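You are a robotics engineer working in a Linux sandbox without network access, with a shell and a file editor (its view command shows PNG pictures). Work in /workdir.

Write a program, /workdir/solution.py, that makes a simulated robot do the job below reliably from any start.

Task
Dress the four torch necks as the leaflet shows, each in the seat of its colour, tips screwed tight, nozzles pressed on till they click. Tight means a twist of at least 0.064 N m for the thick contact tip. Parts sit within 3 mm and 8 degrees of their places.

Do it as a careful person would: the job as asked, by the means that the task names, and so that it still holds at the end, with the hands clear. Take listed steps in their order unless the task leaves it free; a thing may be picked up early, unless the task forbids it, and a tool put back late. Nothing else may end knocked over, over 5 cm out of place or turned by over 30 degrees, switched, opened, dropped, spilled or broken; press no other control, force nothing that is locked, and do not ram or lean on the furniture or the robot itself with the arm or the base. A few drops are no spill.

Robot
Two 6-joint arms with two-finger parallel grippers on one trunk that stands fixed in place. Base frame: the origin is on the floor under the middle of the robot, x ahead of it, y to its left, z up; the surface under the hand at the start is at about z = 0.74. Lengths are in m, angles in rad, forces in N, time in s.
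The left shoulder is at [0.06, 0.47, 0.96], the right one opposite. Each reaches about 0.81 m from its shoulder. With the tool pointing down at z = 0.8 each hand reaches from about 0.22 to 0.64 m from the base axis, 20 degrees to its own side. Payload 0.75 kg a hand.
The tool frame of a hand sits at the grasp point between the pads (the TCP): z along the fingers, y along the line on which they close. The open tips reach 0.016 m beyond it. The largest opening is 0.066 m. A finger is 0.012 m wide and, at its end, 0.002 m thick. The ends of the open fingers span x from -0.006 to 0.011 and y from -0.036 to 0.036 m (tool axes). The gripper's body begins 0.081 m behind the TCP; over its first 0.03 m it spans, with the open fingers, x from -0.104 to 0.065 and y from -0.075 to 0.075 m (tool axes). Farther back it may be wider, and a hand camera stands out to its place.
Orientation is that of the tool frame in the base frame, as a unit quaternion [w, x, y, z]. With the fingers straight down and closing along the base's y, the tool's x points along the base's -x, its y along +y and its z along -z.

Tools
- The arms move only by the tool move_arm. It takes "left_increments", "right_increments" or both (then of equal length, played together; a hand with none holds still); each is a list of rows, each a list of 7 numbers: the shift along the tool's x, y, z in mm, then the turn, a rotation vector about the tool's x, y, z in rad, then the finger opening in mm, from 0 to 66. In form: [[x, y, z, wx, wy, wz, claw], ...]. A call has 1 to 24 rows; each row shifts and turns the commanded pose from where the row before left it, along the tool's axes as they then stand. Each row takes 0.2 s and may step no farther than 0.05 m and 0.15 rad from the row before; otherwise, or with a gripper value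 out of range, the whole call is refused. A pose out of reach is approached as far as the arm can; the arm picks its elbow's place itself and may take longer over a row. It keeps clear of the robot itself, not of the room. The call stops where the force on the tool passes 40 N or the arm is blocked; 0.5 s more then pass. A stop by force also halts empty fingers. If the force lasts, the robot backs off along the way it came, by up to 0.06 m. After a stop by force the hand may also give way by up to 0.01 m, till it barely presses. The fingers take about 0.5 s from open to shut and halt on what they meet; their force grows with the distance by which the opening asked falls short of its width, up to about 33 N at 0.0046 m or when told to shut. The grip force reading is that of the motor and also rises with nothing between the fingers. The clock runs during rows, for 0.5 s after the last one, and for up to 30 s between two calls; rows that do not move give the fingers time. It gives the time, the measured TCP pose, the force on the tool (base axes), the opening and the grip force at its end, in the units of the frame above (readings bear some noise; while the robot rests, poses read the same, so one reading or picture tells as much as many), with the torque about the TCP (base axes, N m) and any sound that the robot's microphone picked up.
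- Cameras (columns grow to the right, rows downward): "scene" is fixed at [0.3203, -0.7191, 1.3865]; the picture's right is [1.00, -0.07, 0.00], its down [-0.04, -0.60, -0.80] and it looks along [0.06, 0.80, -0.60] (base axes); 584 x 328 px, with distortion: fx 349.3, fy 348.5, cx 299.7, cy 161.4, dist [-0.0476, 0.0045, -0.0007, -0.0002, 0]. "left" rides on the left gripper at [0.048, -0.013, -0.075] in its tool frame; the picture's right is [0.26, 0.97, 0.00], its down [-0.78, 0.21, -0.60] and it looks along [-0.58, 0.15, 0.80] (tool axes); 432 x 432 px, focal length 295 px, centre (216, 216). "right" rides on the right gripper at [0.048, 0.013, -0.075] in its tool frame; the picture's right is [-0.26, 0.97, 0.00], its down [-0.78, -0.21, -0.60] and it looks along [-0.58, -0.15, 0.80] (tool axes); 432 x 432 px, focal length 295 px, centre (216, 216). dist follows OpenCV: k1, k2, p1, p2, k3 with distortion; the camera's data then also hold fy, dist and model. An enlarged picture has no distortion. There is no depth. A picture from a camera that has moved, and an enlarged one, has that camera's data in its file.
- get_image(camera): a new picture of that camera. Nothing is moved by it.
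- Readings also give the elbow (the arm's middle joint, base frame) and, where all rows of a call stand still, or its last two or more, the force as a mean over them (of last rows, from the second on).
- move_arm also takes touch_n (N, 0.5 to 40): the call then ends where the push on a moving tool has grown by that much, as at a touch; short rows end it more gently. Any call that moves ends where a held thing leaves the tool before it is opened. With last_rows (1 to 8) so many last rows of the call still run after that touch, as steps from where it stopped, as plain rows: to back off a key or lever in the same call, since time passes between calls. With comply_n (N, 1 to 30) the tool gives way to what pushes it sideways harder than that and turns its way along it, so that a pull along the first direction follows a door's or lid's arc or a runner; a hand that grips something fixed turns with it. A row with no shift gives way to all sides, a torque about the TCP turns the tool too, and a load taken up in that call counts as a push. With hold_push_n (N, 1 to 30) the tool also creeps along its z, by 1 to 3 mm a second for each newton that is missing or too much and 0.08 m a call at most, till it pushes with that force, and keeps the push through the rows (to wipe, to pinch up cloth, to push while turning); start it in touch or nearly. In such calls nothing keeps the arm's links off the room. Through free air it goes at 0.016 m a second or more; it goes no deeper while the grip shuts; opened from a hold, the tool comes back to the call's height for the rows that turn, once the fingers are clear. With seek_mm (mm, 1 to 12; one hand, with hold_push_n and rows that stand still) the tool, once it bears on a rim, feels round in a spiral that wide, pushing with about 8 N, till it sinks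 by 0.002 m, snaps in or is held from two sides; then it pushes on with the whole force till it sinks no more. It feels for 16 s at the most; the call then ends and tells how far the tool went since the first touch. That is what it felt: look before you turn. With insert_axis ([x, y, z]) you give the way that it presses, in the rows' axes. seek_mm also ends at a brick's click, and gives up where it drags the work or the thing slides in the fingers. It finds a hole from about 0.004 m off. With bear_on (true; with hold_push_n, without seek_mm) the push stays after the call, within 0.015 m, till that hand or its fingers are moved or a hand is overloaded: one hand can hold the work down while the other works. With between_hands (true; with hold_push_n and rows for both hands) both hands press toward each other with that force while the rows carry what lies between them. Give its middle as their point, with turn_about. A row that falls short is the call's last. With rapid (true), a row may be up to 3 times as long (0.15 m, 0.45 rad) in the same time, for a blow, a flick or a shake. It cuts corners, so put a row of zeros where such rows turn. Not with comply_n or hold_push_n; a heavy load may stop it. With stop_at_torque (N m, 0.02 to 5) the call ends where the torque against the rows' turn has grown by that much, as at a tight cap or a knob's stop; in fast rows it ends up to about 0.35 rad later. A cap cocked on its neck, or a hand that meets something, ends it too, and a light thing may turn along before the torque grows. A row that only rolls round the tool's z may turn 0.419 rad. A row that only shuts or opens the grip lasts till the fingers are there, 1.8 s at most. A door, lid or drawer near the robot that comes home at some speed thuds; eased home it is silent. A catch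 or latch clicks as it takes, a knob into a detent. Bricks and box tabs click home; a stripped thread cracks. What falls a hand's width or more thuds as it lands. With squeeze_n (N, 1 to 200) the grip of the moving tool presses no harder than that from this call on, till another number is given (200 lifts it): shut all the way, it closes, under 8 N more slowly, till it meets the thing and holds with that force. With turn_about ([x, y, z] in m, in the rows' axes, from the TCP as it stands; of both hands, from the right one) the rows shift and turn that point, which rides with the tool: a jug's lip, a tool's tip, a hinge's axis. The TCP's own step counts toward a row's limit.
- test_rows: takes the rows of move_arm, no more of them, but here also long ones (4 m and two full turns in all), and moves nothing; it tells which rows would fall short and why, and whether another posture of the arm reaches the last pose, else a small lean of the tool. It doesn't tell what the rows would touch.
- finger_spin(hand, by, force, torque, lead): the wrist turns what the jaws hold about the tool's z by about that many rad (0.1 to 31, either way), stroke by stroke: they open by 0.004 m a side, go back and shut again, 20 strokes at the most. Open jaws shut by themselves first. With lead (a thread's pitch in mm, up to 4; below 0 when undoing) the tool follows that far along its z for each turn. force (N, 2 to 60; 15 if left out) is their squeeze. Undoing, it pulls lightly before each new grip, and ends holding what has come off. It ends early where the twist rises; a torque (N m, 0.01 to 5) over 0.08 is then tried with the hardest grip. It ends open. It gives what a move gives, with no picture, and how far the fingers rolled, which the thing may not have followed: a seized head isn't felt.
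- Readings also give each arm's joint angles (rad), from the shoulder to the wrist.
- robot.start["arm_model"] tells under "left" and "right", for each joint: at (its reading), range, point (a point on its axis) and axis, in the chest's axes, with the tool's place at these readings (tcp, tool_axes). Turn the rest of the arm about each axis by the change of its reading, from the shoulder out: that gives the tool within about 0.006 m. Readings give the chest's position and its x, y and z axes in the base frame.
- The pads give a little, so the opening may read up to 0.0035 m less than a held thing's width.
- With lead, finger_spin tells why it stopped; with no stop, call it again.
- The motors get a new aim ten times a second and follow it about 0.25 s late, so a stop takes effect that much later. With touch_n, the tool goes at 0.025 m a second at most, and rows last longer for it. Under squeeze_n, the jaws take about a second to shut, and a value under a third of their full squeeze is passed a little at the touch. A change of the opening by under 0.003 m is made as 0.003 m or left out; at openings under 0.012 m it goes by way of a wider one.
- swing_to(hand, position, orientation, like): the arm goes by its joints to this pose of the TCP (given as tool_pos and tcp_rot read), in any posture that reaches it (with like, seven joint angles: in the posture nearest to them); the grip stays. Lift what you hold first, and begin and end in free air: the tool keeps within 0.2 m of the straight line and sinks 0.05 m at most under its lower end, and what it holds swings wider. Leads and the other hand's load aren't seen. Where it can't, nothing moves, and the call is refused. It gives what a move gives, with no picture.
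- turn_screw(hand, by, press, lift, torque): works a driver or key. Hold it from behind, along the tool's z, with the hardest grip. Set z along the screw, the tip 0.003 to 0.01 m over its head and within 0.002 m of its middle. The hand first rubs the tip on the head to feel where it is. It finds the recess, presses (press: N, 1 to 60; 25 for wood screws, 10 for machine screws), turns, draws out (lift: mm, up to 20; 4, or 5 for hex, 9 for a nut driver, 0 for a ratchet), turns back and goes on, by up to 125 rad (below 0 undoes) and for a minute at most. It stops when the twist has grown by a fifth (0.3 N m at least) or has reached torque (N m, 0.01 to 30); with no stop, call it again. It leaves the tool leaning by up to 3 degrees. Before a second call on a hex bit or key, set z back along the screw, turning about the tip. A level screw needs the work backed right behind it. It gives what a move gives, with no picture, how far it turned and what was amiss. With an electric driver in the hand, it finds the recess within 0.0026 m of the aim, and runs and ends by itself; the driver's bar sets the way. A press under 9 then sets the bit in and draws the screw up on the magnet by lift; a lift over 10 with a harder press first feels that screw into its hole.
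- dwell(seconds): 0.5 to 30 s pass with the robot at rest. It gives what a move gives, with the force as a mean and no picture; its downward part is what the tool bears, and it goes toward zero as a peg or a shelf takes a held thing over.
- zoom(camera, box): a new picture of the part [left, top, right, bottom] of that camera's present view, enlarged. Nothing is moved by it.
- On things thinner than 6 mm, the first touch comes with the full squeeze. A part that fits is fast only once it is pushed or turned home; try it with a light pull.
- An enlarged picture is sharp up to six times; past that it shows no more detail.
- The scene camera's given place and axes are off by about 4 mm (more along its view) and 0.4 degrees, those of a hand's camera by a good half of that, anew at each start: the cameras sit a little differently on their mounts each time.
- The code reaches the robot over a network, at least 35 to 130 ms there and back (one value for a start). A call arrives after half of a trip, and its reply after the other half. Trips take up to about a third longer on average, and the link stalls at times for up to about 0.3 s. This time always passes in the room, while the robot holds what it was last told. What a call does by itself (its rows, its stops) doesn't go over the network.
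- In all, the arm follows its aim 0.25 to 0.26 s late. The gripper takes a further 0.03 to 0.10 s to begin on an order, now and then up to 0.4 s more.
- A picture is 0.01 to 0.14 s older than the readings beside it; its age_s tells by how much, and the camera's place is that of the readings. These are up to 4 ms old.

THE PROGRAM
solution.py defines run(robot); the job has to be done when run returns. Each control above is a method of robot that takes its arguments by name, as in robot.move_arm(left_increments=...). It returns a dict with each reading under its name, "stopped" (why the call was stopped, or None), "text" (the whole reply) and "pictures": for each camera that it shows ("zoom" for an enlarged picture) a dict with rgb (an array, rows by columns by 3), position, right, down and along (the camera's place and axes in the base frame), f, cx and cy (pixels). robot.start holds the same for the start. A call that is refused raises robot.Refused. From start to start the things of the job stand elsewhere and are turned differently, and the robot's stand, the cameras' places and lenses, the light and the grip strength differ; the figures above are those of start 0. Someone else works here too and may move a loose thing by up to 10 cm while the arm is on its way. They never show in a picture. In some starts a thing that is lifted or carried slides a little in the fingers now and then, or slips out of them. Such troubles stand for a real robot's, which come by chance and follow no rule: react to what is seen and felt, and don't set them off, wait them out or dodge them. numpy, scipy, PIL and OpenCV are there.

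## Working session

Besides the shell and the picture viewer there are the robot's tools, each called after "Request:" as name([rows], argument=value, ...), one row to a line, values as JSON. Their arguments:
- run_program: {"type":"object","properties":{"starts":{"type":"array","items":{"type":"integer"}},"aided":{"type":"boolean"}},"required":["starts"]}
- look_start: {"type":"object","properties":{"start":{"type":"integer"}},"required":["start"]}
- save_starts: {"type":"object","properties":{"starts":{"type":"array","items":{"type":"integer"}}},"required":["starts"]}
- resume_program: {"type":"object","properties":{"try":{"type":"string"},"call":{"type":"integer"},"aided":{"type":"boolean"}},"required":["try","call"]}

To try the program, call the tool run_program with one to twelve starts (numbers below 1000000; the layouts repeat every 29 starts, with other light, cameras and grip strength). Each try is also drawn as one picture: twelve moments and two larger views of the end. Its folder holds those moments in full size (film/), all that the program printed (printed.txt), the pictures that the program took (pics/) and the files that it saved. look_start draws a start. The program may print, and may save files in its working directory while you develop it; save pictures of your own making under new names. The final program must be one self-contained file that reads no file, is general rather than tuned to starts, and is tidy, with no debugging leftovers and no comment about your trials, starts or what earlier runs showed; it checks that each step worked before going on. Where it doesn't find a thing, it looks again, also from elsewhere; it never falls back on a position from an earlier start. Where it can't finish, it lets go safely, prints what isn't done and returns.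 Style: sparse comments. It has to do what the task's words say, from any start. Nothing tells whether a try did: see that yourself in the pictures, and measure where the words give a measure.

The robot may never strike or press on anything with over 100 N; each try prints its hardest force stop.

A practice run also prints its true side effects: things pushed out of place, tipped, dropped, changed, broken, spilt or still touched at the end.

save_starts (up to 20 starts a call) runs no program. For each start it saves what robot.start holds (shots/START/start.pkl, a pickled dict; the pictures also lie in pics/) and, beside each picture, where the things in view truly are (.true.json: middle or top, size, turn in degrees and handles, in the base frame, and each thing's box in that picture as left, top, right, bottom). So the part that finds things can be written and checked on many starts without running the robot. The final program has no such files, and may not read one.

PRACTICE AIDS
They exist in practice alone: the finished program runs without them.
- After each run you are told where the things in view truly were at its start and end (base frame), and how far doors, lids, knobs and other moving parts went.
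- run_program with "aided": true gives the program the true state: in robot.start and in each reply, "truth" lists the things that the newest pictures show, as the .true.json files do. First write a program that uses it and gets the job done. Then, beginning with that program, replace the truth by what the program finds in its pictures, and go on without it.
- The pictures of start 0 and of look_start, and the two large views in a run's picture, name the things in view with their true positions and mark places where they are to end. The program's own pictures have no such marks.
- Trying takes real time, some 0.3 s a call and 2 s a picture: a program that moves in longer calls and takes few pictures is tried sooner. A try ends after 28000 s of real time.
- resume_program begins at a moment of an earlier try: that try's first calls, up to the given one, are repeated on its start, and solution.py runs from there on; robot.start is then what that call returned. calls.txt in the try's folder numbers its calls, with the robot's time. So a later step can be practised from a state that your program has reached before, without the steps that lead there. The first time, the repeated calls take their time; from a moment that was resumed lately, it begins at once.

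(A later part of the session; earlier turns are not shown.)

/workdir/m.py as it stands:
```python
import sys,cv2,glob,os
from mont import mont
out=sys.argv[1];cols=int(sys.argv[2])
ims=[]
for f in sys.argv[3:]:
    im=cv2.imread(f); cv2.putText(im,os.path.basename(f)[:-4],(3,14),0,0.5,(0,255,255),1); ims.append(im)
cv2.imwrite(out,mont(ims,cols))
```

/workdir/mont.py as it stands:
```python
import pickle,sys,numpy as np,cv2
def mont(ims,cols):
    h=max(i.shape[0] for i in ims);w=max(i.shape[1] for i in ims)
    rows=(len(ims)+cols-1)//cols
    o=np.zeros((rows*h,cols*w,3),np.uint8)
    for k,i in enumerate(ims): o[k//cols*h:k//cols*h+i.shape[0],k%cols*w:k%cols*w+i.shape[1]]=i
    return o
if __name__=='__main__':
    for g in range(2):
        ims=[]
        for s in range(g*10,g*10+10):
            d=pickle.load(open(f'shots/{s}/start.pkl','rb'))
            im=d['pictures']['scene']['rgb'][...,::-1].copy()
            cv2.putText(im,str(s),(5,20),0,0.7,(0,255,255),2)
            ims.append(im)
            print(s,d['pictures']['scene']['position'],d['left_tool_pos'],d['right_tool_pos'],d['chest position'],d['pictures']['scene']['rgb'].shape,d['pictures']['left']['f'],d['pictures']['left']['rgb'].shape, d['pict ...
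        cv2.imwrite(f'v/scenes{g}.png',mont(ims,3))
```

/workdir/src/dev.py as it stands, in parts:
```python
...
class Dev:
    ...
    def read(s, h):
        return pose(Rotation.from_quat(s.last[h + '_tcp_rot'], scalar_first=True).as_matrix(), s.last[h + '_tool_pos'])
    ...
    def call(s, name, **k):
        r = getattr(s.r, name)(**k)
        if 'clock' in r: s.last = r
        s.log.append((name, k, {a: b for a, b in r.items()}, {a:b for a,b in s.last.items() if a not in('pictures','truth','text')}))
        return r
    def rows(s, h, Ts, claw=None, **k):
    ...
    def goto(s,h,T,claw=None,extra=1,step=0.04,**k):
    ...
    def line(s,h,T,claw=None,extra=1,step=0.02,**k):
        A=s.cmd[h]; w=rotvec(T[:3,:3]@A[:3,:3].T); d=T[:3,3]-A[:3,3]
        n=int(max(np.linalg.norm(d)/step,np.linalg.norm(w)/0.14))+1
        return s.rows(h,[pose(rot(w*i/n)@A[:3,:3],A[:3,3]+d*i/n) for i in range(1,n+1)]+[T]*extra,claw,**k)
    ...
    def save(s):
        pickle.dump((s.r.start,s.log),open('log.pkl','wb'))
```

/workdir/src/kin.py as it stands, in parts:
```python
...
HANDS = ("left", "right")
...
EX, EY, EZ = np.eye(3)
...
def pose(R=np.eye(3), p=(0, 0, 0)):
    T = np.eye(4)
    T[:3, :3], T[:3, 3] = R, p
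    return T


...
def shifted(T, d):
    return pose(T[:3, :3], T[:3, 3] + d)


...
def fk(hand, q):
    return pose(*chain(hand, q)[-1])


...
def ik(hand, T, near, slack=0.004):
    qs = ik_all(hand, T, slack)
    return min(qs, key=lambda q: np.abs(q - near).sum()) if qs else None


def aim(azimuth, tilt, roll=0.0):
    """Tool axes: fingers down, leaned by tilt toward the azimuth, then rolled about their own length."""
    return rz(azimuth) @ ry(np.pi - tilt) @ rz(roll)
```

Request:
run_program(starts=[0])

```text
start 0: the program crashed; ended at 35 s after 41 calls; force stops 0; side effects: none; picture: runs/004_start0/film.png
truly, at the start (base frame, m): white torch neck middle [0.5, 0.265, 0.811], turned -70.0 degrees; insulator ring middle [0.629, 0.141, 0.745], turned 88.0 degrees; gas diffuser middle [0.594, -0.113, 0.749], turned -132.0 degrees; blue torch neck middle [0.36, 0.265, 0.811], turned -125.0 degrees; insulator ring middle [0.316, -0.09, 0.745], turned -31.0 degrees; gas diffuser middle [0.351, 0.038, 0.749], turned -39.0 degrees; red torch neck middle [0.57, 0.265, 0.811], turned -30.0 degrees; insulator ring middle [0.355, -0.016, 0.745], turned -119.0 degrees; gas diffuser middle [0.455, 0.087, 0.749], turned -87.0 degrees; green torch neck middle [0.43, 0.265, 0.811], turned -90.0 degrees; insulator ring middle [0.408, 0.147, 0.745], turned -70.0 degrees; gas diffuser middle [0.643, -0.193, 0.749], turned 53.0 degrees; thick contact tip middle [0.647, -0.102, 0.746], turned -142.0 degrees; wide gas nozzle middle [0.537, -0.258, 0.754], turned -117.0 degrees; thick contact tip middle [0.291, -0.023, 0.746], turned -13.0 degrees; wide gas nozzle middle [0.338, -0.29, 0.754], turned 27.0 degrees
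truly, at the end (base frame, m): white torch neck middle [0.5, 0.265, 0.811], turned -70.0 degrees; insulator ring middle [0.629, 0.141, 0.745], turned 88.0 degrees; gas diffuser middle [0.594, -0.113, 0.749], turned -132.0 degrees; blue torch neck middle [0.36, 0.265, 0.811], turned -125.0 degrees; red torch neck middle [0.57, 0.265, 0.811], turned -30.0 degrees; green torch neck middle [0.43, 0.265, 0.811], turned -90.0 degrees; insulator ring middle [0.408, 0.147, 0.745], turned -70.0 degrees; gas diffuser middle [0.643, -0.193, 0.749], turned 53.0 degrees; thick contact tip middle [0.647, -0.102, 0.746], turned -142.0 degrees; wide gas nozzle middle [0.537, -0.258, 0.754], turned -117.0 degrees; wide gas nozzle middle [0.338, -0.29, 0.754], turned 27.0 degrees; thick contact tip middle [0.504, 0.194, 0.746], turned -148.0 degrees; wide gas nozzle middle [0.427, -0.247, 0.754], turned -103.0 degrees; thick contact tip middle [0.342, -0.154, 0.746], turned 17.0 degrees; wide gas nozzle middle [0.599, 0.046, 0.754], turned 139.0 degrees; yellow roll box middle [0.335, -0.44, 0.755], turned -82.0 degrees
left t 26.8 pos [0.42   0.103  0.9744] err mm [ 0.   3.  -7.6] deg [1.09 0.27 0.15] dq [-0.01  0.43  0.59  0.59 -0.08 -0.17] F [-1.6, 2.9, -2.1] op 0.0661 0.0
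step [0. 0. 1.] left t 27.6 pos [0.4203 0.103  0.9755] err mm [ 0.3  3.  -7.5] deg [1.09 0.27 0.15] dq [-0.01  0.46  0.5   0.59  0.03 -0.18] F [-1.4, 1.5, -1.9] op 0.0661 0.1
step [0. 0. 1.] left t 28.3 pos [0.4202 0.1027 0.977 ] err mm [ 0.2  2.7 -7. ] deg [1.09 0.27 0.15] dq [-0.01  0.49  0.48  0.59  0.02 -0.18] F [-1.2, 1.5, -2.3] op 0.0661 0.1
step [0. 0. 1.] left t 29.1 pos [0.4204 0.1026 0.9777] err mm [ 0.4  2.6 -7.3] deg [1.09 0.27 0.15] dq [-0.01  0.53  0.39  0.6   0.08 -0.19] F [-1.5, 1.7, -2.3] op 0.0661 0.1
step [-0. -0. -1.] left t 29.8 pos [0.4204 0.1026 0.9779] err mm [ 0.4  2.6 -6.1] deg [1.09 0.27 0.15] dq [-0.01  0.49  0.25  0.59  0.25 -0.18] F [0.1, 0.8, -1.3] op 0.0661 0.1
step [-0. -0. -1.] left t 30.6 pos [0.4207 0.1022 0.9781] err mm [ 0.7  2.2 -4.9] deg [0.91 0.1  0.15] dq [-0.01  0.46  0.1   0.59  0.31 -0.18] F [0.3, 1.1, -0.7] op 0.0661 0.1
step [-0. -0. -1.] left t 31.3 pos [0.4212 0.1015 0.9785] err mm [ 1.2  1.5 -3.5] deg [ 0.72 -0.09  0.1 ] dq [-0.01  0.43 -0.04  0.59  0.2  -0.17] F [1.3, -0.7, 0.1] op 0.0661 0.1
step [-0. -0. -1.] left t 32.1 pos [0.4214 0.1013 0.9786] err mm [ 1.4  1.3 -2.4] deg [ 0.57 -0.16  0.09] dq [-0.01  0.4  -0.19  0.58  0.26 -0.16] F [2.1, -2.4, 0.8] op 0.0661 0.1
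step [-0. -0. -1.] left t 32.8 pos [0.4219 0.1008 0.9787] err mm [ 1.9  0.8 -1.3] deg [ 0.53 -0.27  0.1 ] dq [-0.01  0.37 -0.33  0.58  0.27 -0.15] F [2.2, -1.2, 1.6] op 0.0661 0.0
real 14.53040599822998
go left t 34.8 pos [0.4826 0.0627 0.9802] err mm [2.6 2.7 0.2] deg [ 0.67 -0.02  0.18] dq [ 0.23  1.01 -1.9   0.48  1.31  0.49] F [-4.3, 5.9, -1.5] op 0.0661 0.1
Traceback (most recent call last):
  File "solution.py", line 169, in run
    d.goto(h,pose(aim(0,0.4),[0.55,0.06,0.98])); d.rep(h,'go')
    ~~~~~~^^^^^^^^^^^^^^^^^^^^^^^^^^^^^^^^^^^^^
  File "solution.py", line 135, in goto
    q1=ik(h,T,q0); assert q1 is not None,(h,T)
                          ^^^^^^^^^^^^^^
AssertionError: ('left', array([[-0.9211,  0.    ,  0.3894,  0.55  ],
       [ 0.    ,  1.    ,  0.    ,  0.06  ],
       [-0.3894,  0.    , -0.9211,  0.98  ],
       [ 0.    ,  0.    ,  0.    ,  1.    ]]))
```

```bash
cd /workdir; R=$(ls -d runs/* | tail -1); echo $R; ls $R $R/pics | head -40; cat $R/printed.txt
```

```text
runs/004_start0
runs/004_start0:
calls.txt
film
film.png
pics
printed.txt
solution.py

runs/004_start0/pics:
000_left.json
000_left.png
000_right.json
000_right.png
000_scene.json
000_scene.png
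045_left.json
045_left.png
047_left.json
047_left.png
zero left t 0.9 pos [0.4564 0.3171 1.0022] err mm [ 0.4 -0.2  0. ] deg [-0.   -0.11 -0.  ] dq [ 0.01  0.01 -0.02  0.1  -0.11 -0.05] F [1.5, -1.0, 0.3] op 0.0661 0.0
zero left t 1.9 pos [0.4563 0.3171 1.0022] err mm [ 0.3 -0.2  0. ] deg [-0.   -0.11 -0.  ] dq [ 0.01  0.01 -0.02  0.1  -0.11 -0.05] F [1.1, -0.2, -0.1] op 0.0661 0.0
zero left t 2.8 pos [0.4563 0.3171 1.0022] err mm [ 0.3 -0.2  0. ] deg [-0.   -0.11 -0.  ] dq [ 0.01  0.01 -0.02  0.1  -0.11 -0.05] F [0.5, 0.3, -0.3] op 0.0661 0.2
clock: 2.8
left_tool_pos: [0.4563, 0.3171, 1.0022]
left_tcp_rot: [-0.009, 0.001, 1.0, 0.004]
left_ft_force: [0.5, 0.3, -0.3]
left_mean force: [0.85, -0.15, 0.44]
left_wrist_torque: [0.01, 0.05, -0.01]
left_opening: 0.0661
left_grip_force: 0.2
left_joint angles: [0.368, 0.246, 0.0, 1.44, -0.002, 1.475, 0.367]
left_elbow: [0.182, 0.423, 1.2361]
right_tool_pos: [0.2773, -0.0803, 1.056]
right_tcp_rot: [-0.006, -0.003, 1.0, -0.01]
right_ft_force: [-0.6, 0.2, 0.0]
right_mean force: [-1.1, -1.63, -0.94]
right_wrist_torque: [0.05, 0.0, 0.01]
right_opening: 0.0661
right_grip_force: 0.0
right_joint angles: [1.063, 0.326, 0.0, 1.143, 0.0, 1.696, 1.056]
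right_elbow: [0.134, -0.337, 1.225]
left joints allow a turn about the tool's z of: [3.316, -2.618]
chest position: [0.0001, 0.0, 0.9597]
chest axes: [[1.0, 0.0, 0.0], [0.0, 1.0, 0.0], [0.0, 0.0, 1.0]] dict_keys(['stopped', 'text', 'clock', 'left_tool_pos', 'left_tcp_rot', 'left_ft_force', 'left_mean force', 'left_wrist_torque', 'left_opening', 'left_grip_force', 'left_joint angles', 'left_elbow', 'right_tool_pos', 'right_tcp_rot', 'right_ft_force', 'right_mean force', 'right_wrist_torque', 'right_opening', 'right_grip_force', 'right_joint angles', 'right_elbow', "left joints allow a turn about the tool's z of", 'chest position', 'chest axes', 'pictures']) dict_keys([])
 right t 5.6 pos [ 0.2998 -0.3982  0.9994] err mm [-0.2  1.8 -0.6] deg [0.69 0.34 0.  ] dq [-0.16  0.28 -0.07  0.8   0.04 -0.45] F [4.0, 2.3, 1.8] op 0.0661 0.1
go left t 7.5 pos [0.4187 0.1025 0.9791] err mm [-1.3  2.5 -0.9] deg [0.5  0.13 0.42] dq [-0.07 -0.26  0.47  0.58  0.27 -0.61] F [-4.0, 3.9, -1.5] op 0.0661 0.1
zero left t 8.5 pos [0.419  0.1023 0.9786] err mm [-1.   2.3 -1.4] deg [ 0.57 -0.02  0.45] dq [-0.07 -0.15  0.47  0.58  0.15 -0.61] F [-4.1, 4.5, -0.8] op 0.0661 0.0
zero left t 9.4 pos [0.4191 0.1022 0.9787] err mm [-0.9  2.2 -1.3] deg [ 0.53 -0.13  0.45] dq [-0.07 -0.15  0.42  0.58  0.15 -0.61] F [-4.6, 4.8, -1.2] op 0.0661 0.1
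zero left t 10.4 pos [0.4192 0.1021 0.9788] err mm [-0.8  2.1 -1.2] deg [ 0.53 -0.13  0.45] dq [-0.07 -0.15  0.42  0.58  0.15 -0.61] F [-4.4, 4.4, -0.5] op 0.0661 0.2
step [1. 0. 0.] left t 11.1 pos [0.4193 0.1016 0.9793] err mm [-1.7  1.6 -0.7] deg [ 0.49 -0.23  0.46] dq [-0.16 -0.29  0.52  0.61  0.08 -0.71] F [-4.9, 5.0, -2.1] op 0.0661 0.1
step [1. 0. 0.] left t 11.9 pos [0.4202 0.1009 0.9789] err mm [-1.8  0.9 -1.1] deg [ 0.55 -0.13  0.35] dq [-0.25 -0.14  0.44  0.64  0.01 -0.76] F [-5.3, 3.8, -1.0] op 0.0661 0.0
step [1. 0. 0.] left t 12.6 pos [0.4203 0.1009 0.979 ] err mm [-2.7  0.9 -1. ] deg [ 0.55 -0.13  0.35] dq [-0.34 -0.28  0.66  0.67 -0.06 -0.86] F [-4.6, 4.2, -2.2] op 0.0661 0.0
step [1. 0. 0.] left t 13.4 pos [0.421  0.1001 0.9797] err mm [-3.   0.1 -0.3] deg [ 0.47 -0.12  0.08] dq [-0.43 -0.3   0.47  0.71  0.03 -0.74] F [-4.6, 3.4, -1.8] op 0.0661 0.0
step [1. 0. 0.] left t 14.1 pos [0.4221 0.0998 0.9793] err mm [-2.9 -0.2 -0.7] deg [ 0.55 -0.27 -0.01] dq [-0.52 -0.27  0.46  0.74  0.07 -0.66] F [-5.1, 3.9, -1.7] op 0.0661 0.0
step [-1. -0. -0.] left t 14.8 pos [0.4222 0.0998 0.9794] err mm [-1.8 -0.2 -0.6] deg [ 0.53 -0.27  0.1 ] dq [-0.43 -0.13  0.24  0.71  0.15 -0.56] F [-2.8, 3.1, -0.5] op 0.0661 0.2
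step [-1. -0. -0.] left t 15.6 pos [0.4222 0.0998 0.9793] err mm [-0.8 -0.2 -0.7] deg [ 0.53 -0.27  0.1 ] dq [-0.34  0.01  0.03  0.67  0.22 -0.46] F [-0.1, 0.5, 0.9] op 0.0661 0.0
step [-1. -0. -0.] left t 16.4 pos [0.4223 0.0997 0.9793] err mm [ 0.3 -0.3 -0.7] deg [ 0.53 -0.27  0.1 ] dq [-0.25  0.15 -0.19  0.64  0.18 -0.36] F [0.0, -1.0, 1.7] op 0.0661 0.0
step [-1. -0. -0.] left t 17.1 pos [0.4224 0.0997 0.9791] err mm [ 1.4 -0.3 -0.9] deg [ 0.53 -0.27  0.1 ] dq [-0.16  0.29 -0.4   0.61  0.2  -0.26] F [2.3, -1.6, 1.0] op 0.0661 0.1
step [-1. -0. -0.] left t 17.9 pos [0.4217 0.1003 0.9779] err mm [ 1.7  0.3 -2.1] deg [ 0.55 -0.27 -0.01] dq [-0.07  0.42 -0.33  0.58  0.15 -0.15] F [2.3, -3.2, 1.1] op 0.0661 0.1
step [0. 1. 0.] left t 18.6 pos [0.4215 0.1005 0.9775] err mm [ 1.5 -0.5 -2.5] deg [ 0.59 -0.17 -0.01] dq [-0.15  0.57 -0.44  0.61  0.24 -0.25] F [3.5, -4.3, 1.0] op 0.0661 0.1
step [0. 1. 0.] left t 19.4 pos [0.4211 0.101  0.9756] err mm [ 1.1 -1.  -4.4] deg [ 0.73 -0.1  -0.  ] dq [-0.24  0.71 -0.37  0.64  0.2  -0.34] F [4.0, -3.9, 1.0] op 0.0661 0.0
step [0. 1. 0.] left t 20.1 pos [0.4198 0.102  0.9734] err mm [-0.2 -1.  -6.6] deg [1.06 0.14 0.01] dq [-0.32  0.86 -0.19  0.66  0.17 -0.43] F [3.4, -5.1, 1.4] op 0.0661 0.1
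step [0. 1. 0.] left t 20.9 pos [0.4198 0.102  0.9734] err mm [-0.2 -2.  -6.6] deg [0.92 0.08 0.  ] dq [-0.41  1.   -0.42  0.69  0.25 -0.52] F [4.0, -4.7, -0.1] op 0.0661 0.0
step [0. 1. 0.] left t 21.6 pos [0.4198 0.103  0.9727] err mm [-0.2 -2.  -7.3] deg [1.06 0.14 0.01] dq [-0.44  1.14 -0.41  0.72  0.27 -0.62] F [4.7, -5.9, 1.1] op 0.0661 0.1
step [-0. -1. -0.] left t 22.4 pos [0.4198 0.1031 0.9727] err mm [-0.2 -0.9 -7.3] deg [1.06 0.14 0.01] dq [-0.35  1.   -0.19  0.69  0.19 -0.52] F [2.4, -3.0, -0.6] op 0.0661 0.0
step [-0. -1. -0.] left t 23.1 pos [0.4198 0.1031 0.9728] err mm [-0.2  0.1 -7.2] deg [1.06 0.14 0.01] dq [-0.27  0.8   0.03  0.66  0.11 -0.43] F [0.8, -0.6, -1.3] op 0.0661 0.1
step [-0. -1. -0.] left t 23.9 pos [0.4197 0.1033 0.9729] err mm [-0.3  1.3 -7.1] deg [1.11 0.27 0.05] dq [-0.18  0.66  0.26  0.64  0.09 -0.22] F [-0.2, 0.1, -1.0] op 0.0661 0.0
step [-0. -1. -0.] left t 24.6 pos [0.4196 0.1034 0.973 ] err mm [-0.4  2.4 -7. ] deg [1.11 0.27 0.05] dq [-0.09  0.51  0.48  0.61  0.12 -0.13] F [-1.6, 1.4, -2.6] op 0.0661 0.0
step [-0. -1. -0.] left t 25.4 pos [0.4201 0.1026 0.9737] err mm [ 0.1  2.6 -6.3] deg [1.06 0.14 0.01] dq [-0.01  0.37  0.47  0.58  0.04 -0.04] F [-2.7, 3.0, -1.4] op 0.0661 0.1
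step [0. 0. 1.] left t 26.1 pos [0.4202 0.1026 0.9738] err mm [ 0.2  2.6 -7.2] deg [1.06 0.14 0.01] dq [-0.01  0.4   0.62  0.58 -0.14 -0.16] F [-1.8, 1.8, -2.8] op 0.0661 0.2
step [0. 0. 1.] left t 26.8 pos [0.42   0.103  0.9744] err mm [ 0.   3.  -7.6] deg [1.09 0.27 0.15] dq [-0.01  0.43  0.59  0.59 -0.08 -0.17] F [-1.6, 2.9, -2.1] op 0.0661 0.0
step [0. 0. 1.] left t 27.6 pos [0.4203 0.103  0.9755] err mm [ 0.3  3.  -7.5] deg [1.09 0.27 0.15] dq [-0.01  0.46  0.5   0.59  0.03 -0.18] F [-1.4, 1.5, -1.9] op 0.0661 0.1
step [0. 0. 1.] left t 28.3 pos [0.4202 0.1027 0.977 ] err mm [ 0.2  2.7 -7. ] deg [1.09 0.27 0.15] dq [-0.01  0.49  0.48  0.59  0.02 -0.18] F [-1.2, 1.5, -2.3] op 0.0661 0.1
step [0. 0. 1.] left t 29.1 pos [0.4204 0.1026 0.9777] err mm [ 0.4  2.6 -7.3] deg [1.09 0.27 0.15] dq [-0.01  0.53  0.39  0.6   0.08 -0.19] F [-1.5, 1.7, -2.3] op 0.0661 0.1
step [-0. -0. -1.] left t 29.8 pos [0.4204 0.1026 0.9779] err mm [ 0.4  2.6 -6.1] deg [1.09 0.27 0.15] dq [-0.01  0.49  0.25  0.59  0.25 -0.18] F [0.1, 0.8, -1.3] op 0.0661 0.1
step [-0. -0. -1.] left t 30.6 pos [0.4207 0.1022 0.9781] err mm [ 0.7  2.2 -4.9] deg [0.91 0.1  0.15] dq [-0.01  0.46  0.1   0.59  0.31 -0.18] F [0.3, 1.1, -0.7] op 0.0661 0.1
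step [-0. -0. -1.] left t 31.3 pos [0.4212 0.1015 0.9785] err mm [ 1.2  1.5 -3.5] deg [ 0.72 -0.09  0.1 ] dq [-0.01  0.43 -0.04  0.59  0.2  -0.17] F [1.3, -0.7, 0.1] op 0.0661 0.1
step [-0. -0. -1.] left t 32.1 pos [0.4214 0.1013 0.9786] err mm [ 1.4  1.3 -2.4] deg [ 0.57 -0.16  0.09] dq [-0.01  0.4  -0.19  0.58  0.26 -0.16] F [2.1, -2.4, 0.8] op 0.0661 0.1
step [-0. -0. -1.] left t 32.8 pos [0.4219 0.1008 0.9787] err mm [ 1.9  0.8 -1.3] deg [ 0.53 -0.27  0.1 ] dq [-0.01  0.37 -0.33  0.58  0.27 -0.15] F [2.2, -1.2, 1.6] op 0.0661 0.0
real 14.53040599822998
go left t 34.8 pos [0.4826 0.0627 0.9802] err mm [2.6 2.7 0.2] deg [ 0.67 -0.02  0.18] dq [ 0.23  1.01 -1.9   0.48  1.31  0.49] F [-4.3, 5.9, -1.5] op 0.0661 0.1
Traceback (most recent call last):
  File "solution.py", line 169, in run
    d.goto(h,pose(aim(0,0.4),[0.55,0.06,0.98])); d.rep(h,'go')
    ~~~~~~^^^^^^^^^^^^^^^^^^^^^^^^^^^^^^^^^^^^^
  File "solution.py", line 135, in goto
    q1=ik(h,T,q0); assert q1 is not None,(h,T)
                          ^^^^^^^^^^^^^^
AssertionError: ('left', array([[-0.9211,  0.    ,  0.3894,  0.55  ],
       [ 0.    ,  1.    ,  0.    ,  0.06  ],
       [-0.3894,  0.    , -0.9211,  0.98  ],
       [ 0.    ,  0.    ,  0.    ,  1.    ]]))
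```

```bash
cd /workdir; cat > e2.py <<'E'
def run(robot):
    d=Dev(robot); t0=time.time()
    h='left'
    def tiles(h,n=2,box=(0,0,432,432)):
        d.call('get_image',camera=h)
        x0,y0,x1,y1=box
        for j in range(n):
            for i in range(n):
                d.call('zoom',camera=h,box=[x0+(x1-x0)*i/n,y0+(y1-y0)*j/n,x0+(x1-x0)*(i+1)/n,y0+(y1-y0)*(j+1)/n])
    d.goto('right',pose(aim(0,0),[0.3,-0.4,1.0]))
    d.goto(h,pose(aim(-0.3,0.1),[0.40,0.15,1.0]))
    d.goto(h,pose(aim(0,-0.3),[0.36,0.1,0.88])); 
    tiles(h)
    d.goto(h,pose(aim(0,0.0),[0.45,0.1,0.85])); 
    tiles(h)
    d.goto(h,pose(aim(0,0.5),[0.55,0.15,0.98])); 
    d.goto(h,pose(aim(-0.3,0.7),[0.60,0.15,0.98])); 
    tiles(h,3)
    h='right'
    d.goto(h,pose(aim(0,0),[0.33,-0.29,0.85])); 
    tiles(h)
    d.goto(h,pose(aim(0,0),[0.33,-0.12,0.82])); 
    tiles(h)
    d.rows(h,[d.cmd[h]]*4,claw=0)
    tiles(h)
    print('real',time.time()-t0)
    d.save()
E
cat src/kin.py src/dev.py e2.py > solution.py
```

```text
(no output)
```

Request:
run_program(starts=[0], aided=true)

```text
start 0: the program ran to its end; ended at 18 s after 44 calls; force stops 0; side effects: none; picture: runs/005_start0/film.png
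truly, at the start (base frame, m): white torch neck middle [0.5, 0.265, 0.811], turned -70.0 degrees; insulator ring middle [0.629, 0.141, 0.745], turned 88.0 degrees; gas diffuser middle [0.594, -0.113, 0.749], turned -132.0 degrees; blue torch neck middle [0.36, 0.265, 0.811], turned -125.0 degrees; insulator ring middle [0.316, -0.09, 0.745], turned -31.0 degrees; gas diffuser middle [0.351, 0.038, 0.749], turned -39.0 degrees; red torch neck middle [0.57, 0.265, 0.811], turned -30.0 degrees; insulator ring middle [0.355, -0.016, 0.745], turned -119.0 degrees; gas diffuser middle [0.455, 0.087, 0.749], turned -87.0 degrees; green torch neck middle [0.43, 0.265, 0.811], turned -90.0 degrees; insulator ring middle [0.408, 0.147, 0.745], turned -70.0 degrees; gas diffuser middle [0.643, -0.193, 0.749], turned 53.0 degrees; thick contact tip middle [0.647, -0.102, 0.746], turned -142.0 degrees; wide gas nozzle middle [0.537, -0.258, 0.754], turned -117.0 degrees; thick contact tip middle [0.291, -0.023, 0.746], turned -13.0 degrees; wide gas nozzle middle [0.338, -0.29, 0.754], turned 27.0 degrees
truly, at the end (base frame, m): white torch neck middle [0.5, 0.265, 0.811], turned -70.0 degrees; insulator ring middle [0.629, 0.141, 0.745], turned 88.0 degrees; gas diffuser middle [0.594, -0.113, 0.749], turned -132.0 degrees; blue torch neck middle [0.36, 0.265, 0.811], turned -125.0 degrees; insulator ring middle [0.316, -0.09, 0.745], turned -31.0 degrees; red torch neck middle [0.57, 0.265, 0.811], turned -30.0 degrees; insulator ring middle [0.355, -0.016, 0.745], turned -119.0 degrees; green torch neck middle [0.43, 0.265, 0.811], turned -90.0 degrees; gas diffuser middle [0.643, -0.193, 0.749], turned 53.0 degrees; thick contact tip middle [0.647, -0.102, 0.746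], turned -142.0 degrees; wide gas nozzle middle [0.537, -0.258, 0.754], turned -117.0 degrees; thick contact tip middle [0.291, -0.023, 0.746], turned -13.0 degrees; wide gas nozzle middle [0.338, -0.29, 0.754], turned 27.0 degrees; wide gas nozzle middle [0.427, -0.247, 0.754], turned -103.0 degrees; thick contact tip middle [0.342, -0.154, 0.746], turned 17.0 degrees; wide gas nozzle middle [0.599, 0.046, 0.754], turned 139.0 degrees
real 16.571517944335938
```

```bash
cd /workdir; R=$(ls -d runs/* | tail -1); echo $R; ls $R; ls $R/pics/*png | xargs -n1 basename | tr '\n' ' '; cat $R/printed.txt; python3 m.py v/a.png 4 $(ls $R/pics/*png | grep -v 000_ | head -20)
```

```text
runs/005_start0
calls.txt
film
film.png
log.pkl
pics
printed.txt
solution.py
000_left.png 000_right.png 000_scene.png 005_left.png 006_zoom.png 007_zoom.png 008_zoom.png 009_zoom.png 011_left.png 012_zoom.png 013_zoom.png 014_zoom.png 015_zoom.png 018_left.png 020_zoom.png 021_zoom.png 022_zoom.png 023_zoom.png 024_zoom.png 025_zoom.png 026_zoom.png 027_zoom.png 028_zoom.png 030_right.png 031_zoom.png 032_zoom.png 033_zoom.png 034_zoom.png 036_right.png 037_zoom.png 038_zoom.png 039_zoom.png 040_zoom.png 043_right.png 044_zoom.png 045_zoom.png 046_zoom.png 047_zoom.png real 16.571517944335938
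```

View /workdir/v/a.png

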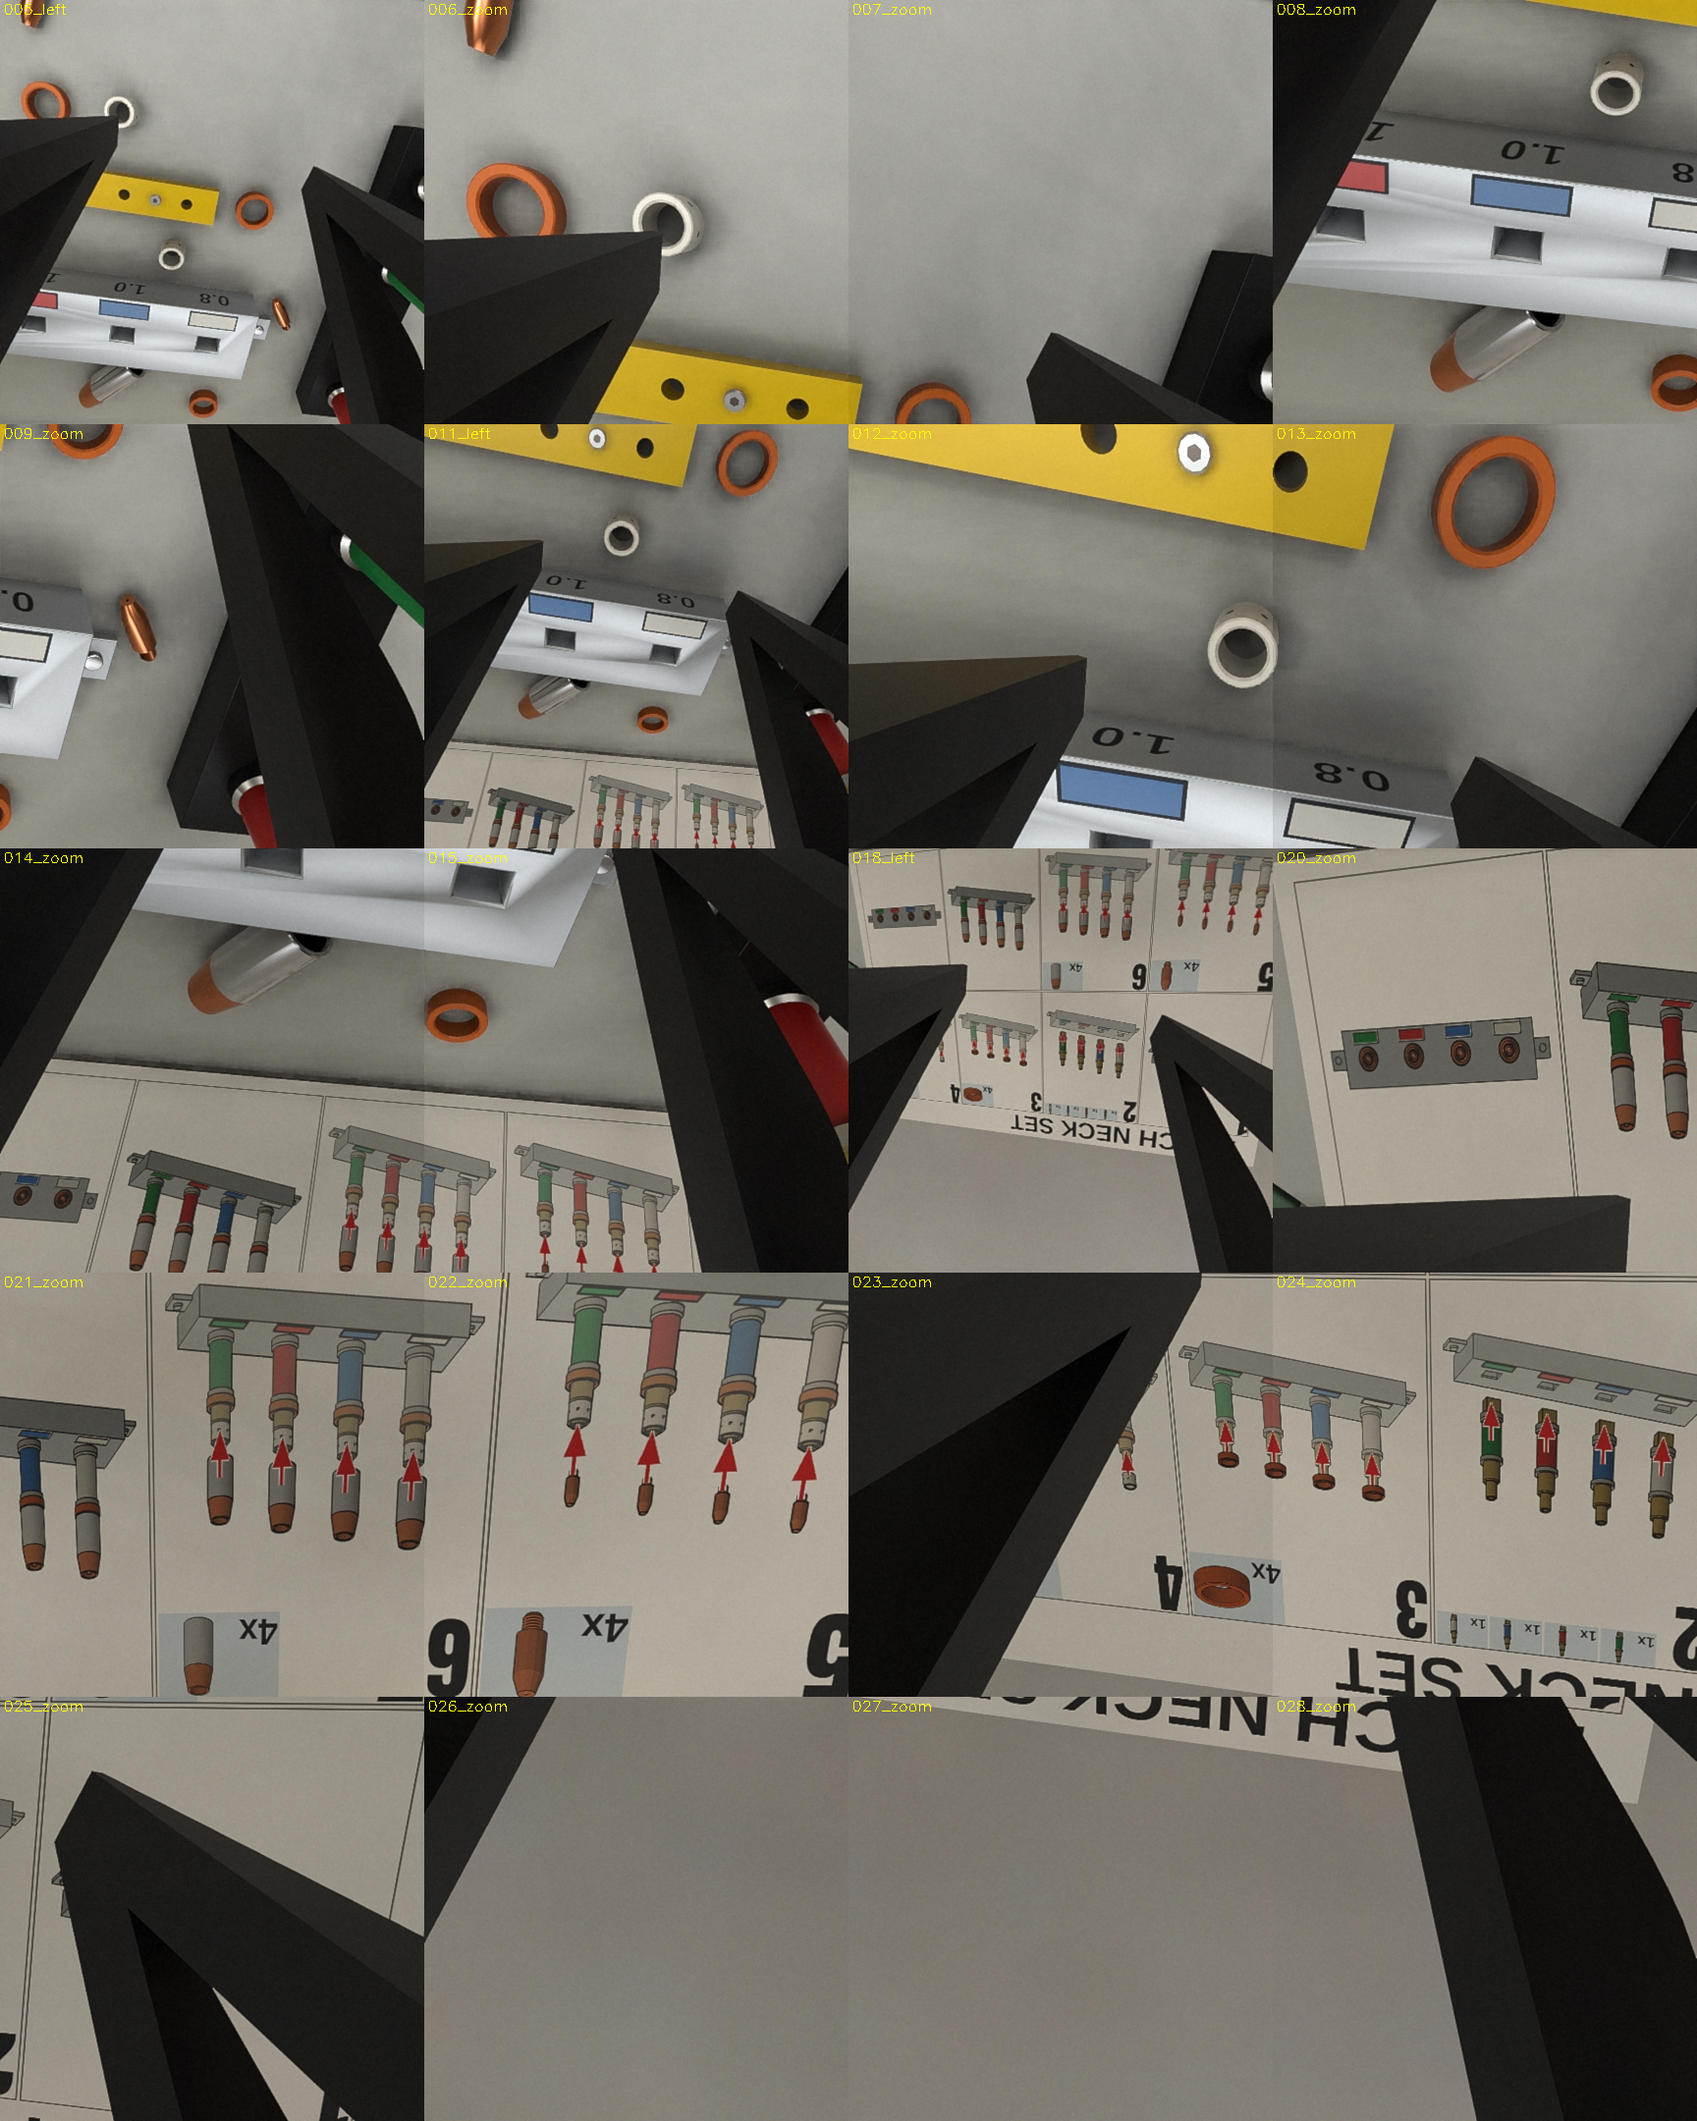

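```bash
cd /workdir; R=runs/005_start0; python3 m.py v/a.png 4 $R/pics/0{30_right,31_zoom,33_zoom,36_right,37_zoom,38_zoom,43_right,44_zoom}.png
```

```text
(no output)
```

View /workdir/v/a.png

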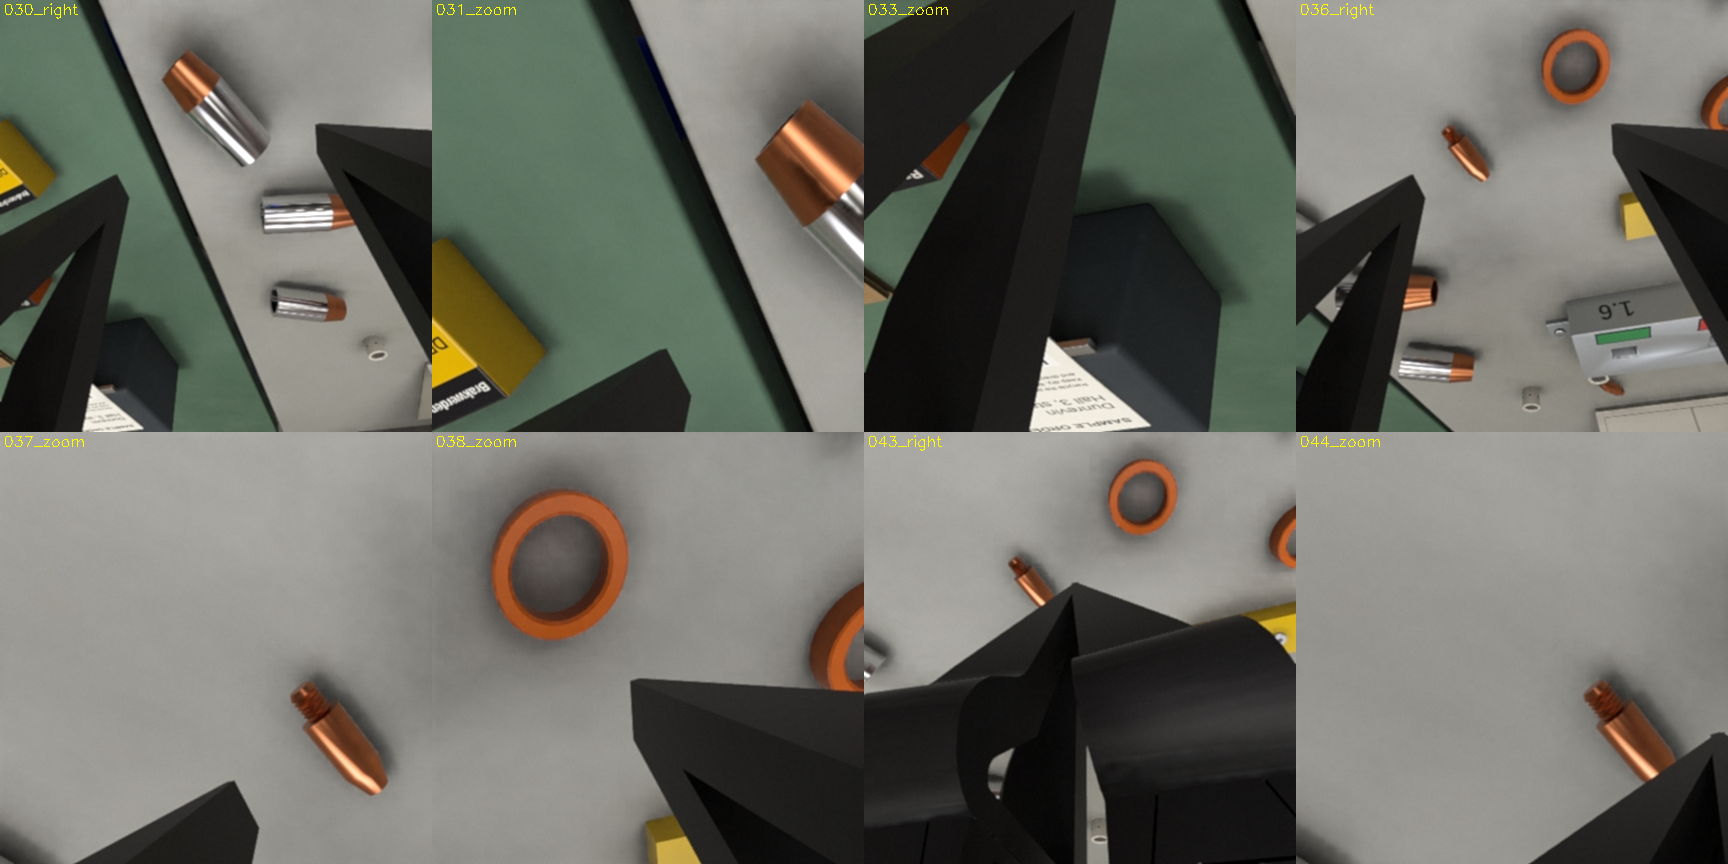

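```bash
cd /workdir; cat > e3.py <<'E'
def run(robot):
    d=Dev(robot); t0=time.time()
    out=[]
    P={'left':[pose(aim(-0.7,0.7),[0.52,0.05,0.95]),pose(aim(-0.5,0.0),[0.4,0.12,0.83]),pose(aim(-0.3,1.2),[0.52,0.05,0.96])],
       'right':[pose(aim(0.7,0.7),[0.52,-0.05,0.95]),pose(aim(0.5,0.0),[0.35,-0.2,0.83])]}
    d.goto('right',pose(aim(0,0),[0.3,-0.4,1.0]))
    for h in HANDS:
        for T in P[h]:
            d.goto(h,shifted(d.cmd[h],EZ*max(0,0.98-d.cmd[h][2,3])))
            d.goto(h,pose(T[:3,:3],[T[0,3],T[1,3],0.98]))
            d.goto(h,T,extra=3)
            q0=ik(h,T,d.q(h)); rec=[]
            seq=list(np.arange(0,2.5,0.3))+list(np.arange(2.1,-2.5,-0.3))+list(np.arange(-2.1,2.2,0.3))+[2.1]*3+[0]*4
            for a in seq:
                q=q0+np.radians(a)*np.array([1,1,-1,1,-1,1])
                d.rows(h,[fk(h,q)]*2)
                rec.append((q-q0,ik(h,d.read(h),q,0)-q0,d.q(h)-q0,d.last[h+'_ft_force']))
            out.append((h,q0,rec))
        d.goto(h,shifted(d.cmd[h],EZ*max(0,0.98-d.cmd[h][2,3])))
        d.goto(h,pose(aim(0,0),[0.3,0.4 if h=='left' else -0.4,1.0]))
    pickle.dump(out,open('id.pkl','wb'))
    print('real',time.time()-t0)
E
cat src/kin.py src/dev.py e3.py > solution.py
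cat > plot.py <<'E'
import numpy as np,cv2
COL=[(255,0,0),(0,0,255),(0,160,0),(200,0,200),(0,160,200),(0,0,0),(160,160,0),(120,120,120)]
def plot(series,w=300,h=260,title='',xl=None,yl=None,lines=True,grid=None):
    im=np.full((h,w,3),255,np.uint8)
    X=np.concatenate([np.ravel(s[0]) for s in series]);Y=np.concatenate([np.ravel(s[1]) for s in series])
    x0,x1=xl or (X.min(),X.max()+1e-9); y0,y1=yl or (Y.min(),Y.max()+1e-9)
    fx=lambda x:int(35+(x-x0)/(x1-x0)*(w-45)); fy=lambda y:int(h-20-(y-y0)/(y1-y0)*(h-40))
    for t in np.linspace(0,1,5):
        x=x0+(x1-x0)*t;y=y0+(y1-y0)*t
        cv2.line(im,(fx(x),fy(y0)),(fx(x),fy(y1)),(220,220,220));cv2.line(im,(fx(x0),fy(y)),(fx(x1),fy(y)),(220,220,220))
        cv2.putText(im,'%.3g'%x,(fx(x)-12,h-5),0,0.33,(0,0,0));cv2.putText(im,'%.3g'%y,(0,fy(y)+3),0,0.33,(0,0,0))
    for k,(x,y) in enumerate(series):
        p=[(fx(a),fy(b)) for a,b in zip(x,y)]
        for i,a in enumerate(p):
            cv2.circle(im,a,2,COL[k%8],-1)
            if i and lines: cv2.line(im,p[i-1],a,COL[k%8],1,cv2.LINE_AA)
    cv2.putText(im,title,(40,12),0,0.4,(0,0,0))
    return im
E
```

```text
(no output)
```

Request:
run_program(starts=[0,3], aided=true)

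```text
start 0: the program ran to its end; ended at 262 s after 255 calls; force stops 0; side effects: none; picture: runs/006_start0/film.png
truly, at the start (base frame, m): white torch neck middle [0.5, 0.265, 0.811], turned -70.0 degrees; insulator ring middle [0.629, 0.141, 0.745], turned 88.0 degrees; gas diffuser middle [0.594, -0.113, 0.749], turned -132.0 degrees; blue torch neck middle [0.36, 0.265, 0.811], turned -125.0 degrees; insulator ring middle [0.316, -0.09, 0.745], turned -31.0 degrees; gas diffuser middle [0.351, 0.038, 0.749], turned -39.0 degrees; red torch neck middle [0.57, 0.265, 0.811], turned -30.0 degrees; insulator ring middle [0.355, -0.016, 0.745], turned -119.0 degrees; gas diffuser middle [0.455, 0.087, 0.749], turned -87.0 degrees; green torch neck middle [0.43, 0.265, 0.811], turned -90.0 degrees; insulator ring middle [0.408, 0.147, 0.745], turned -70.0 degrees; gas diffuser middle [0.643, -0.193, 0.749], turned 53.0 degrees; thick contact tip middle [0.647, -0.102, 0.746], turned -142.0 degrees; wide gas nozzle middle [0.537, -0.258, 0.754], turned -117.0 degrees; thick contact tip middle [0.291, -0.023, 0.746], turned -13.0 degrees; wide gas nozzle middle [0.338, -0.29, 0.754], turned 27.0 degrees
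truly, at the end (base frame, m): white torch neck middle [0.5, 0.265, 0.811], turned -70.0 degrees; insulator ring middle [0.629, 0.141, 0.745], turned 88.0 degrees; gas diffuser middle [0.594, -0.113, 0.749], turned -132.0 degrees; blue torch neck middle [0.36, 0.265, 0.811], turned -125.0 degrees; red torch neck middle [0.57, 0.265, 0.811], turned -30.0 degrees; green torch neck middle [0.43, 0.265, 0.811], turned -90.0 degrees; insulator ring middle [0.408, 0.147, 0.745], turned -70.0 degrees; gas diffuser middle [0.643, -0.193, 0.749], turned 53.0 degrees; thick contact tip middle [0.647, -0.102, 0.746], turned -142.0 degrees; wide gas nozzle middle [0.537, -0.258, 0.754], turned -117.0 degrees; wide gas nozzle middle [0.338, -0.29, 0.754], turned 27.0 degrees; thick contact tip middle [0.504, 0.194, 0.746], turned -148.0 degrees; wide gas nozzle middle [0.427, -0.247, 0.754], turned -103.0 degrees; thick contact tip middle [0.342, -0.154, 0.746], turned 17.0 degrees; wide gas nozzle middle [0.599, 0.046, 0.754], turned 139.0 degrees; yellow roll box middle [0.335, -0.44, 0.755], turned -82.0 degrees
real 154.0585651397705

start 3: the program ran to its end; ended at 277 s after 255 calls; force stops 0; side effects: none; picture: runs/006_start3/film.png
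truly, at the start (base frame, m): white torch neck middle [0.5, 0.265, 0.811], turned -70.0 degrees; insulator ring middle [0.64, 0.127, 0.745], turned 4.0 degrees; gas diffuser middle [0.603, -0.168, 0.749], turned 12.0 degrees; blue torch neck middle [0.36, 0.265, 0.811], turned -125.0 degrees; insulator ring middle [0.507, 0.345, 0.745], turned -32.0 degrees; gas diffuser middle [0.34, -0.291, 0.749], turned 84.0 degrees; red torch neck middle [0.57, 0.265, 0.811], turned -30.0 degrees; insulator ring middle [0.596, 0.201, 0.745], turned 34.0 degrees; gas diffuser middle [0.344, -0.109, 0.749], turned 168.0 degrees; green torch neck middle [0.43, 0.265, 0.811], turned -90.0 degrees; insulator ring middle [0.455, 0.166, 0.745], turned 174.0 degrees; gas diffuser middle [0.461, 0.076, 0.749], turned 106.0 degrees; thick contact tip middle [0.328, 0.072, 0.746], turned 75.0 degrees; wide gas nozzle middle [0.419, -0.147, 0.754], turned 102.0 degrees; thick contact tip middle [0.291, -0.159, 0.746], turned 22.0 degrees; wide gas nozzle middle [0.639, -0.227, 0.754], turned 36.0 degrees
truly, at the end (base frame, m): white torch neck middle [0.5, 0.265, 0.811], turned -70.0 degrees; insulator ring middle [0.64, 0.127, 0.745], turned 4.0 degrees; gas diffuser middle [0.603, -0.168, 0.749], turned 12.0 degrees; blue torch neck middle [0.36, 0.265, 0.811], turned -125.0 degrees; insulator ring middle [0.507, 0.345, 0.745], turned -32.0 degrees; gas diffuser middle [0.34, -0.291, 0.749], turned 84.0 degrees; red torch neck middle [0.57, 0.265, 0.811], turned -30.0 degrees; insulator ring middle [0.596, 0.201, 0.745], turned 34.0 degrees; green torch neck middle [0.43, 0.265, 0.811], turned -90.0 degrees; insulator ring middle [0.455, 0.166, 0.745], turned 174.0 degrees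; gas diffuser middle [0.461, 0.076, 0.749], turned 106.0 degrees; wide gas nozzle middle [0.419, -0.147, 0.754], turned 102.0 degrees; wide gas nozzle middle [0.639, -0.227, 0.754], turned 36.0 degrees; thick contact tip middle [0.361, -0.215, 0.746], turned 41.0 degrees; wide gas nozzle middle [0.499, -0.182, 0.754], turned 37.0 degrees; thick contact tip middle [0.393, 0.141, 0.746], turned -12.0 degrees
real 158.9065272808075
```

```bash
cd /workdir; ls runs; cat runs/00[67]*/printed.txt; python3 - <<'E'
import pickle,glob,numpy as np,cv2
from plot import plot
from mont import mont
ims=[]
A=[pickle.load(open(f,'rb')) for f in sorted(glob.glob('runs/*/id.pkl'))]
for k in range(5):
    for j in range(6):
        S=[]
        for a in A:
            h,q0,rec=a[k]
            c=np.degrees([r[0][j] for r in rec]);q=np.degrees([r[1][j] for r in rec]);q2=np.degrees([r[2][j] for r in rec])
            S+=[(c,q)]
        S+=[(c,q2)]
        ims.append(plot(S,title=f'{h} j{j} q0={q0[j]:.2f}',xl=(-2.5,2.5),yl=(-3,3)))
cv2.imwrite('v/a.png',mont(ims,6))
E
```

```text
002_start1
003_start0
004_start0
005_start0
006_start0
006_start3
real 154.0585651397705
real 158.9065272808075
```

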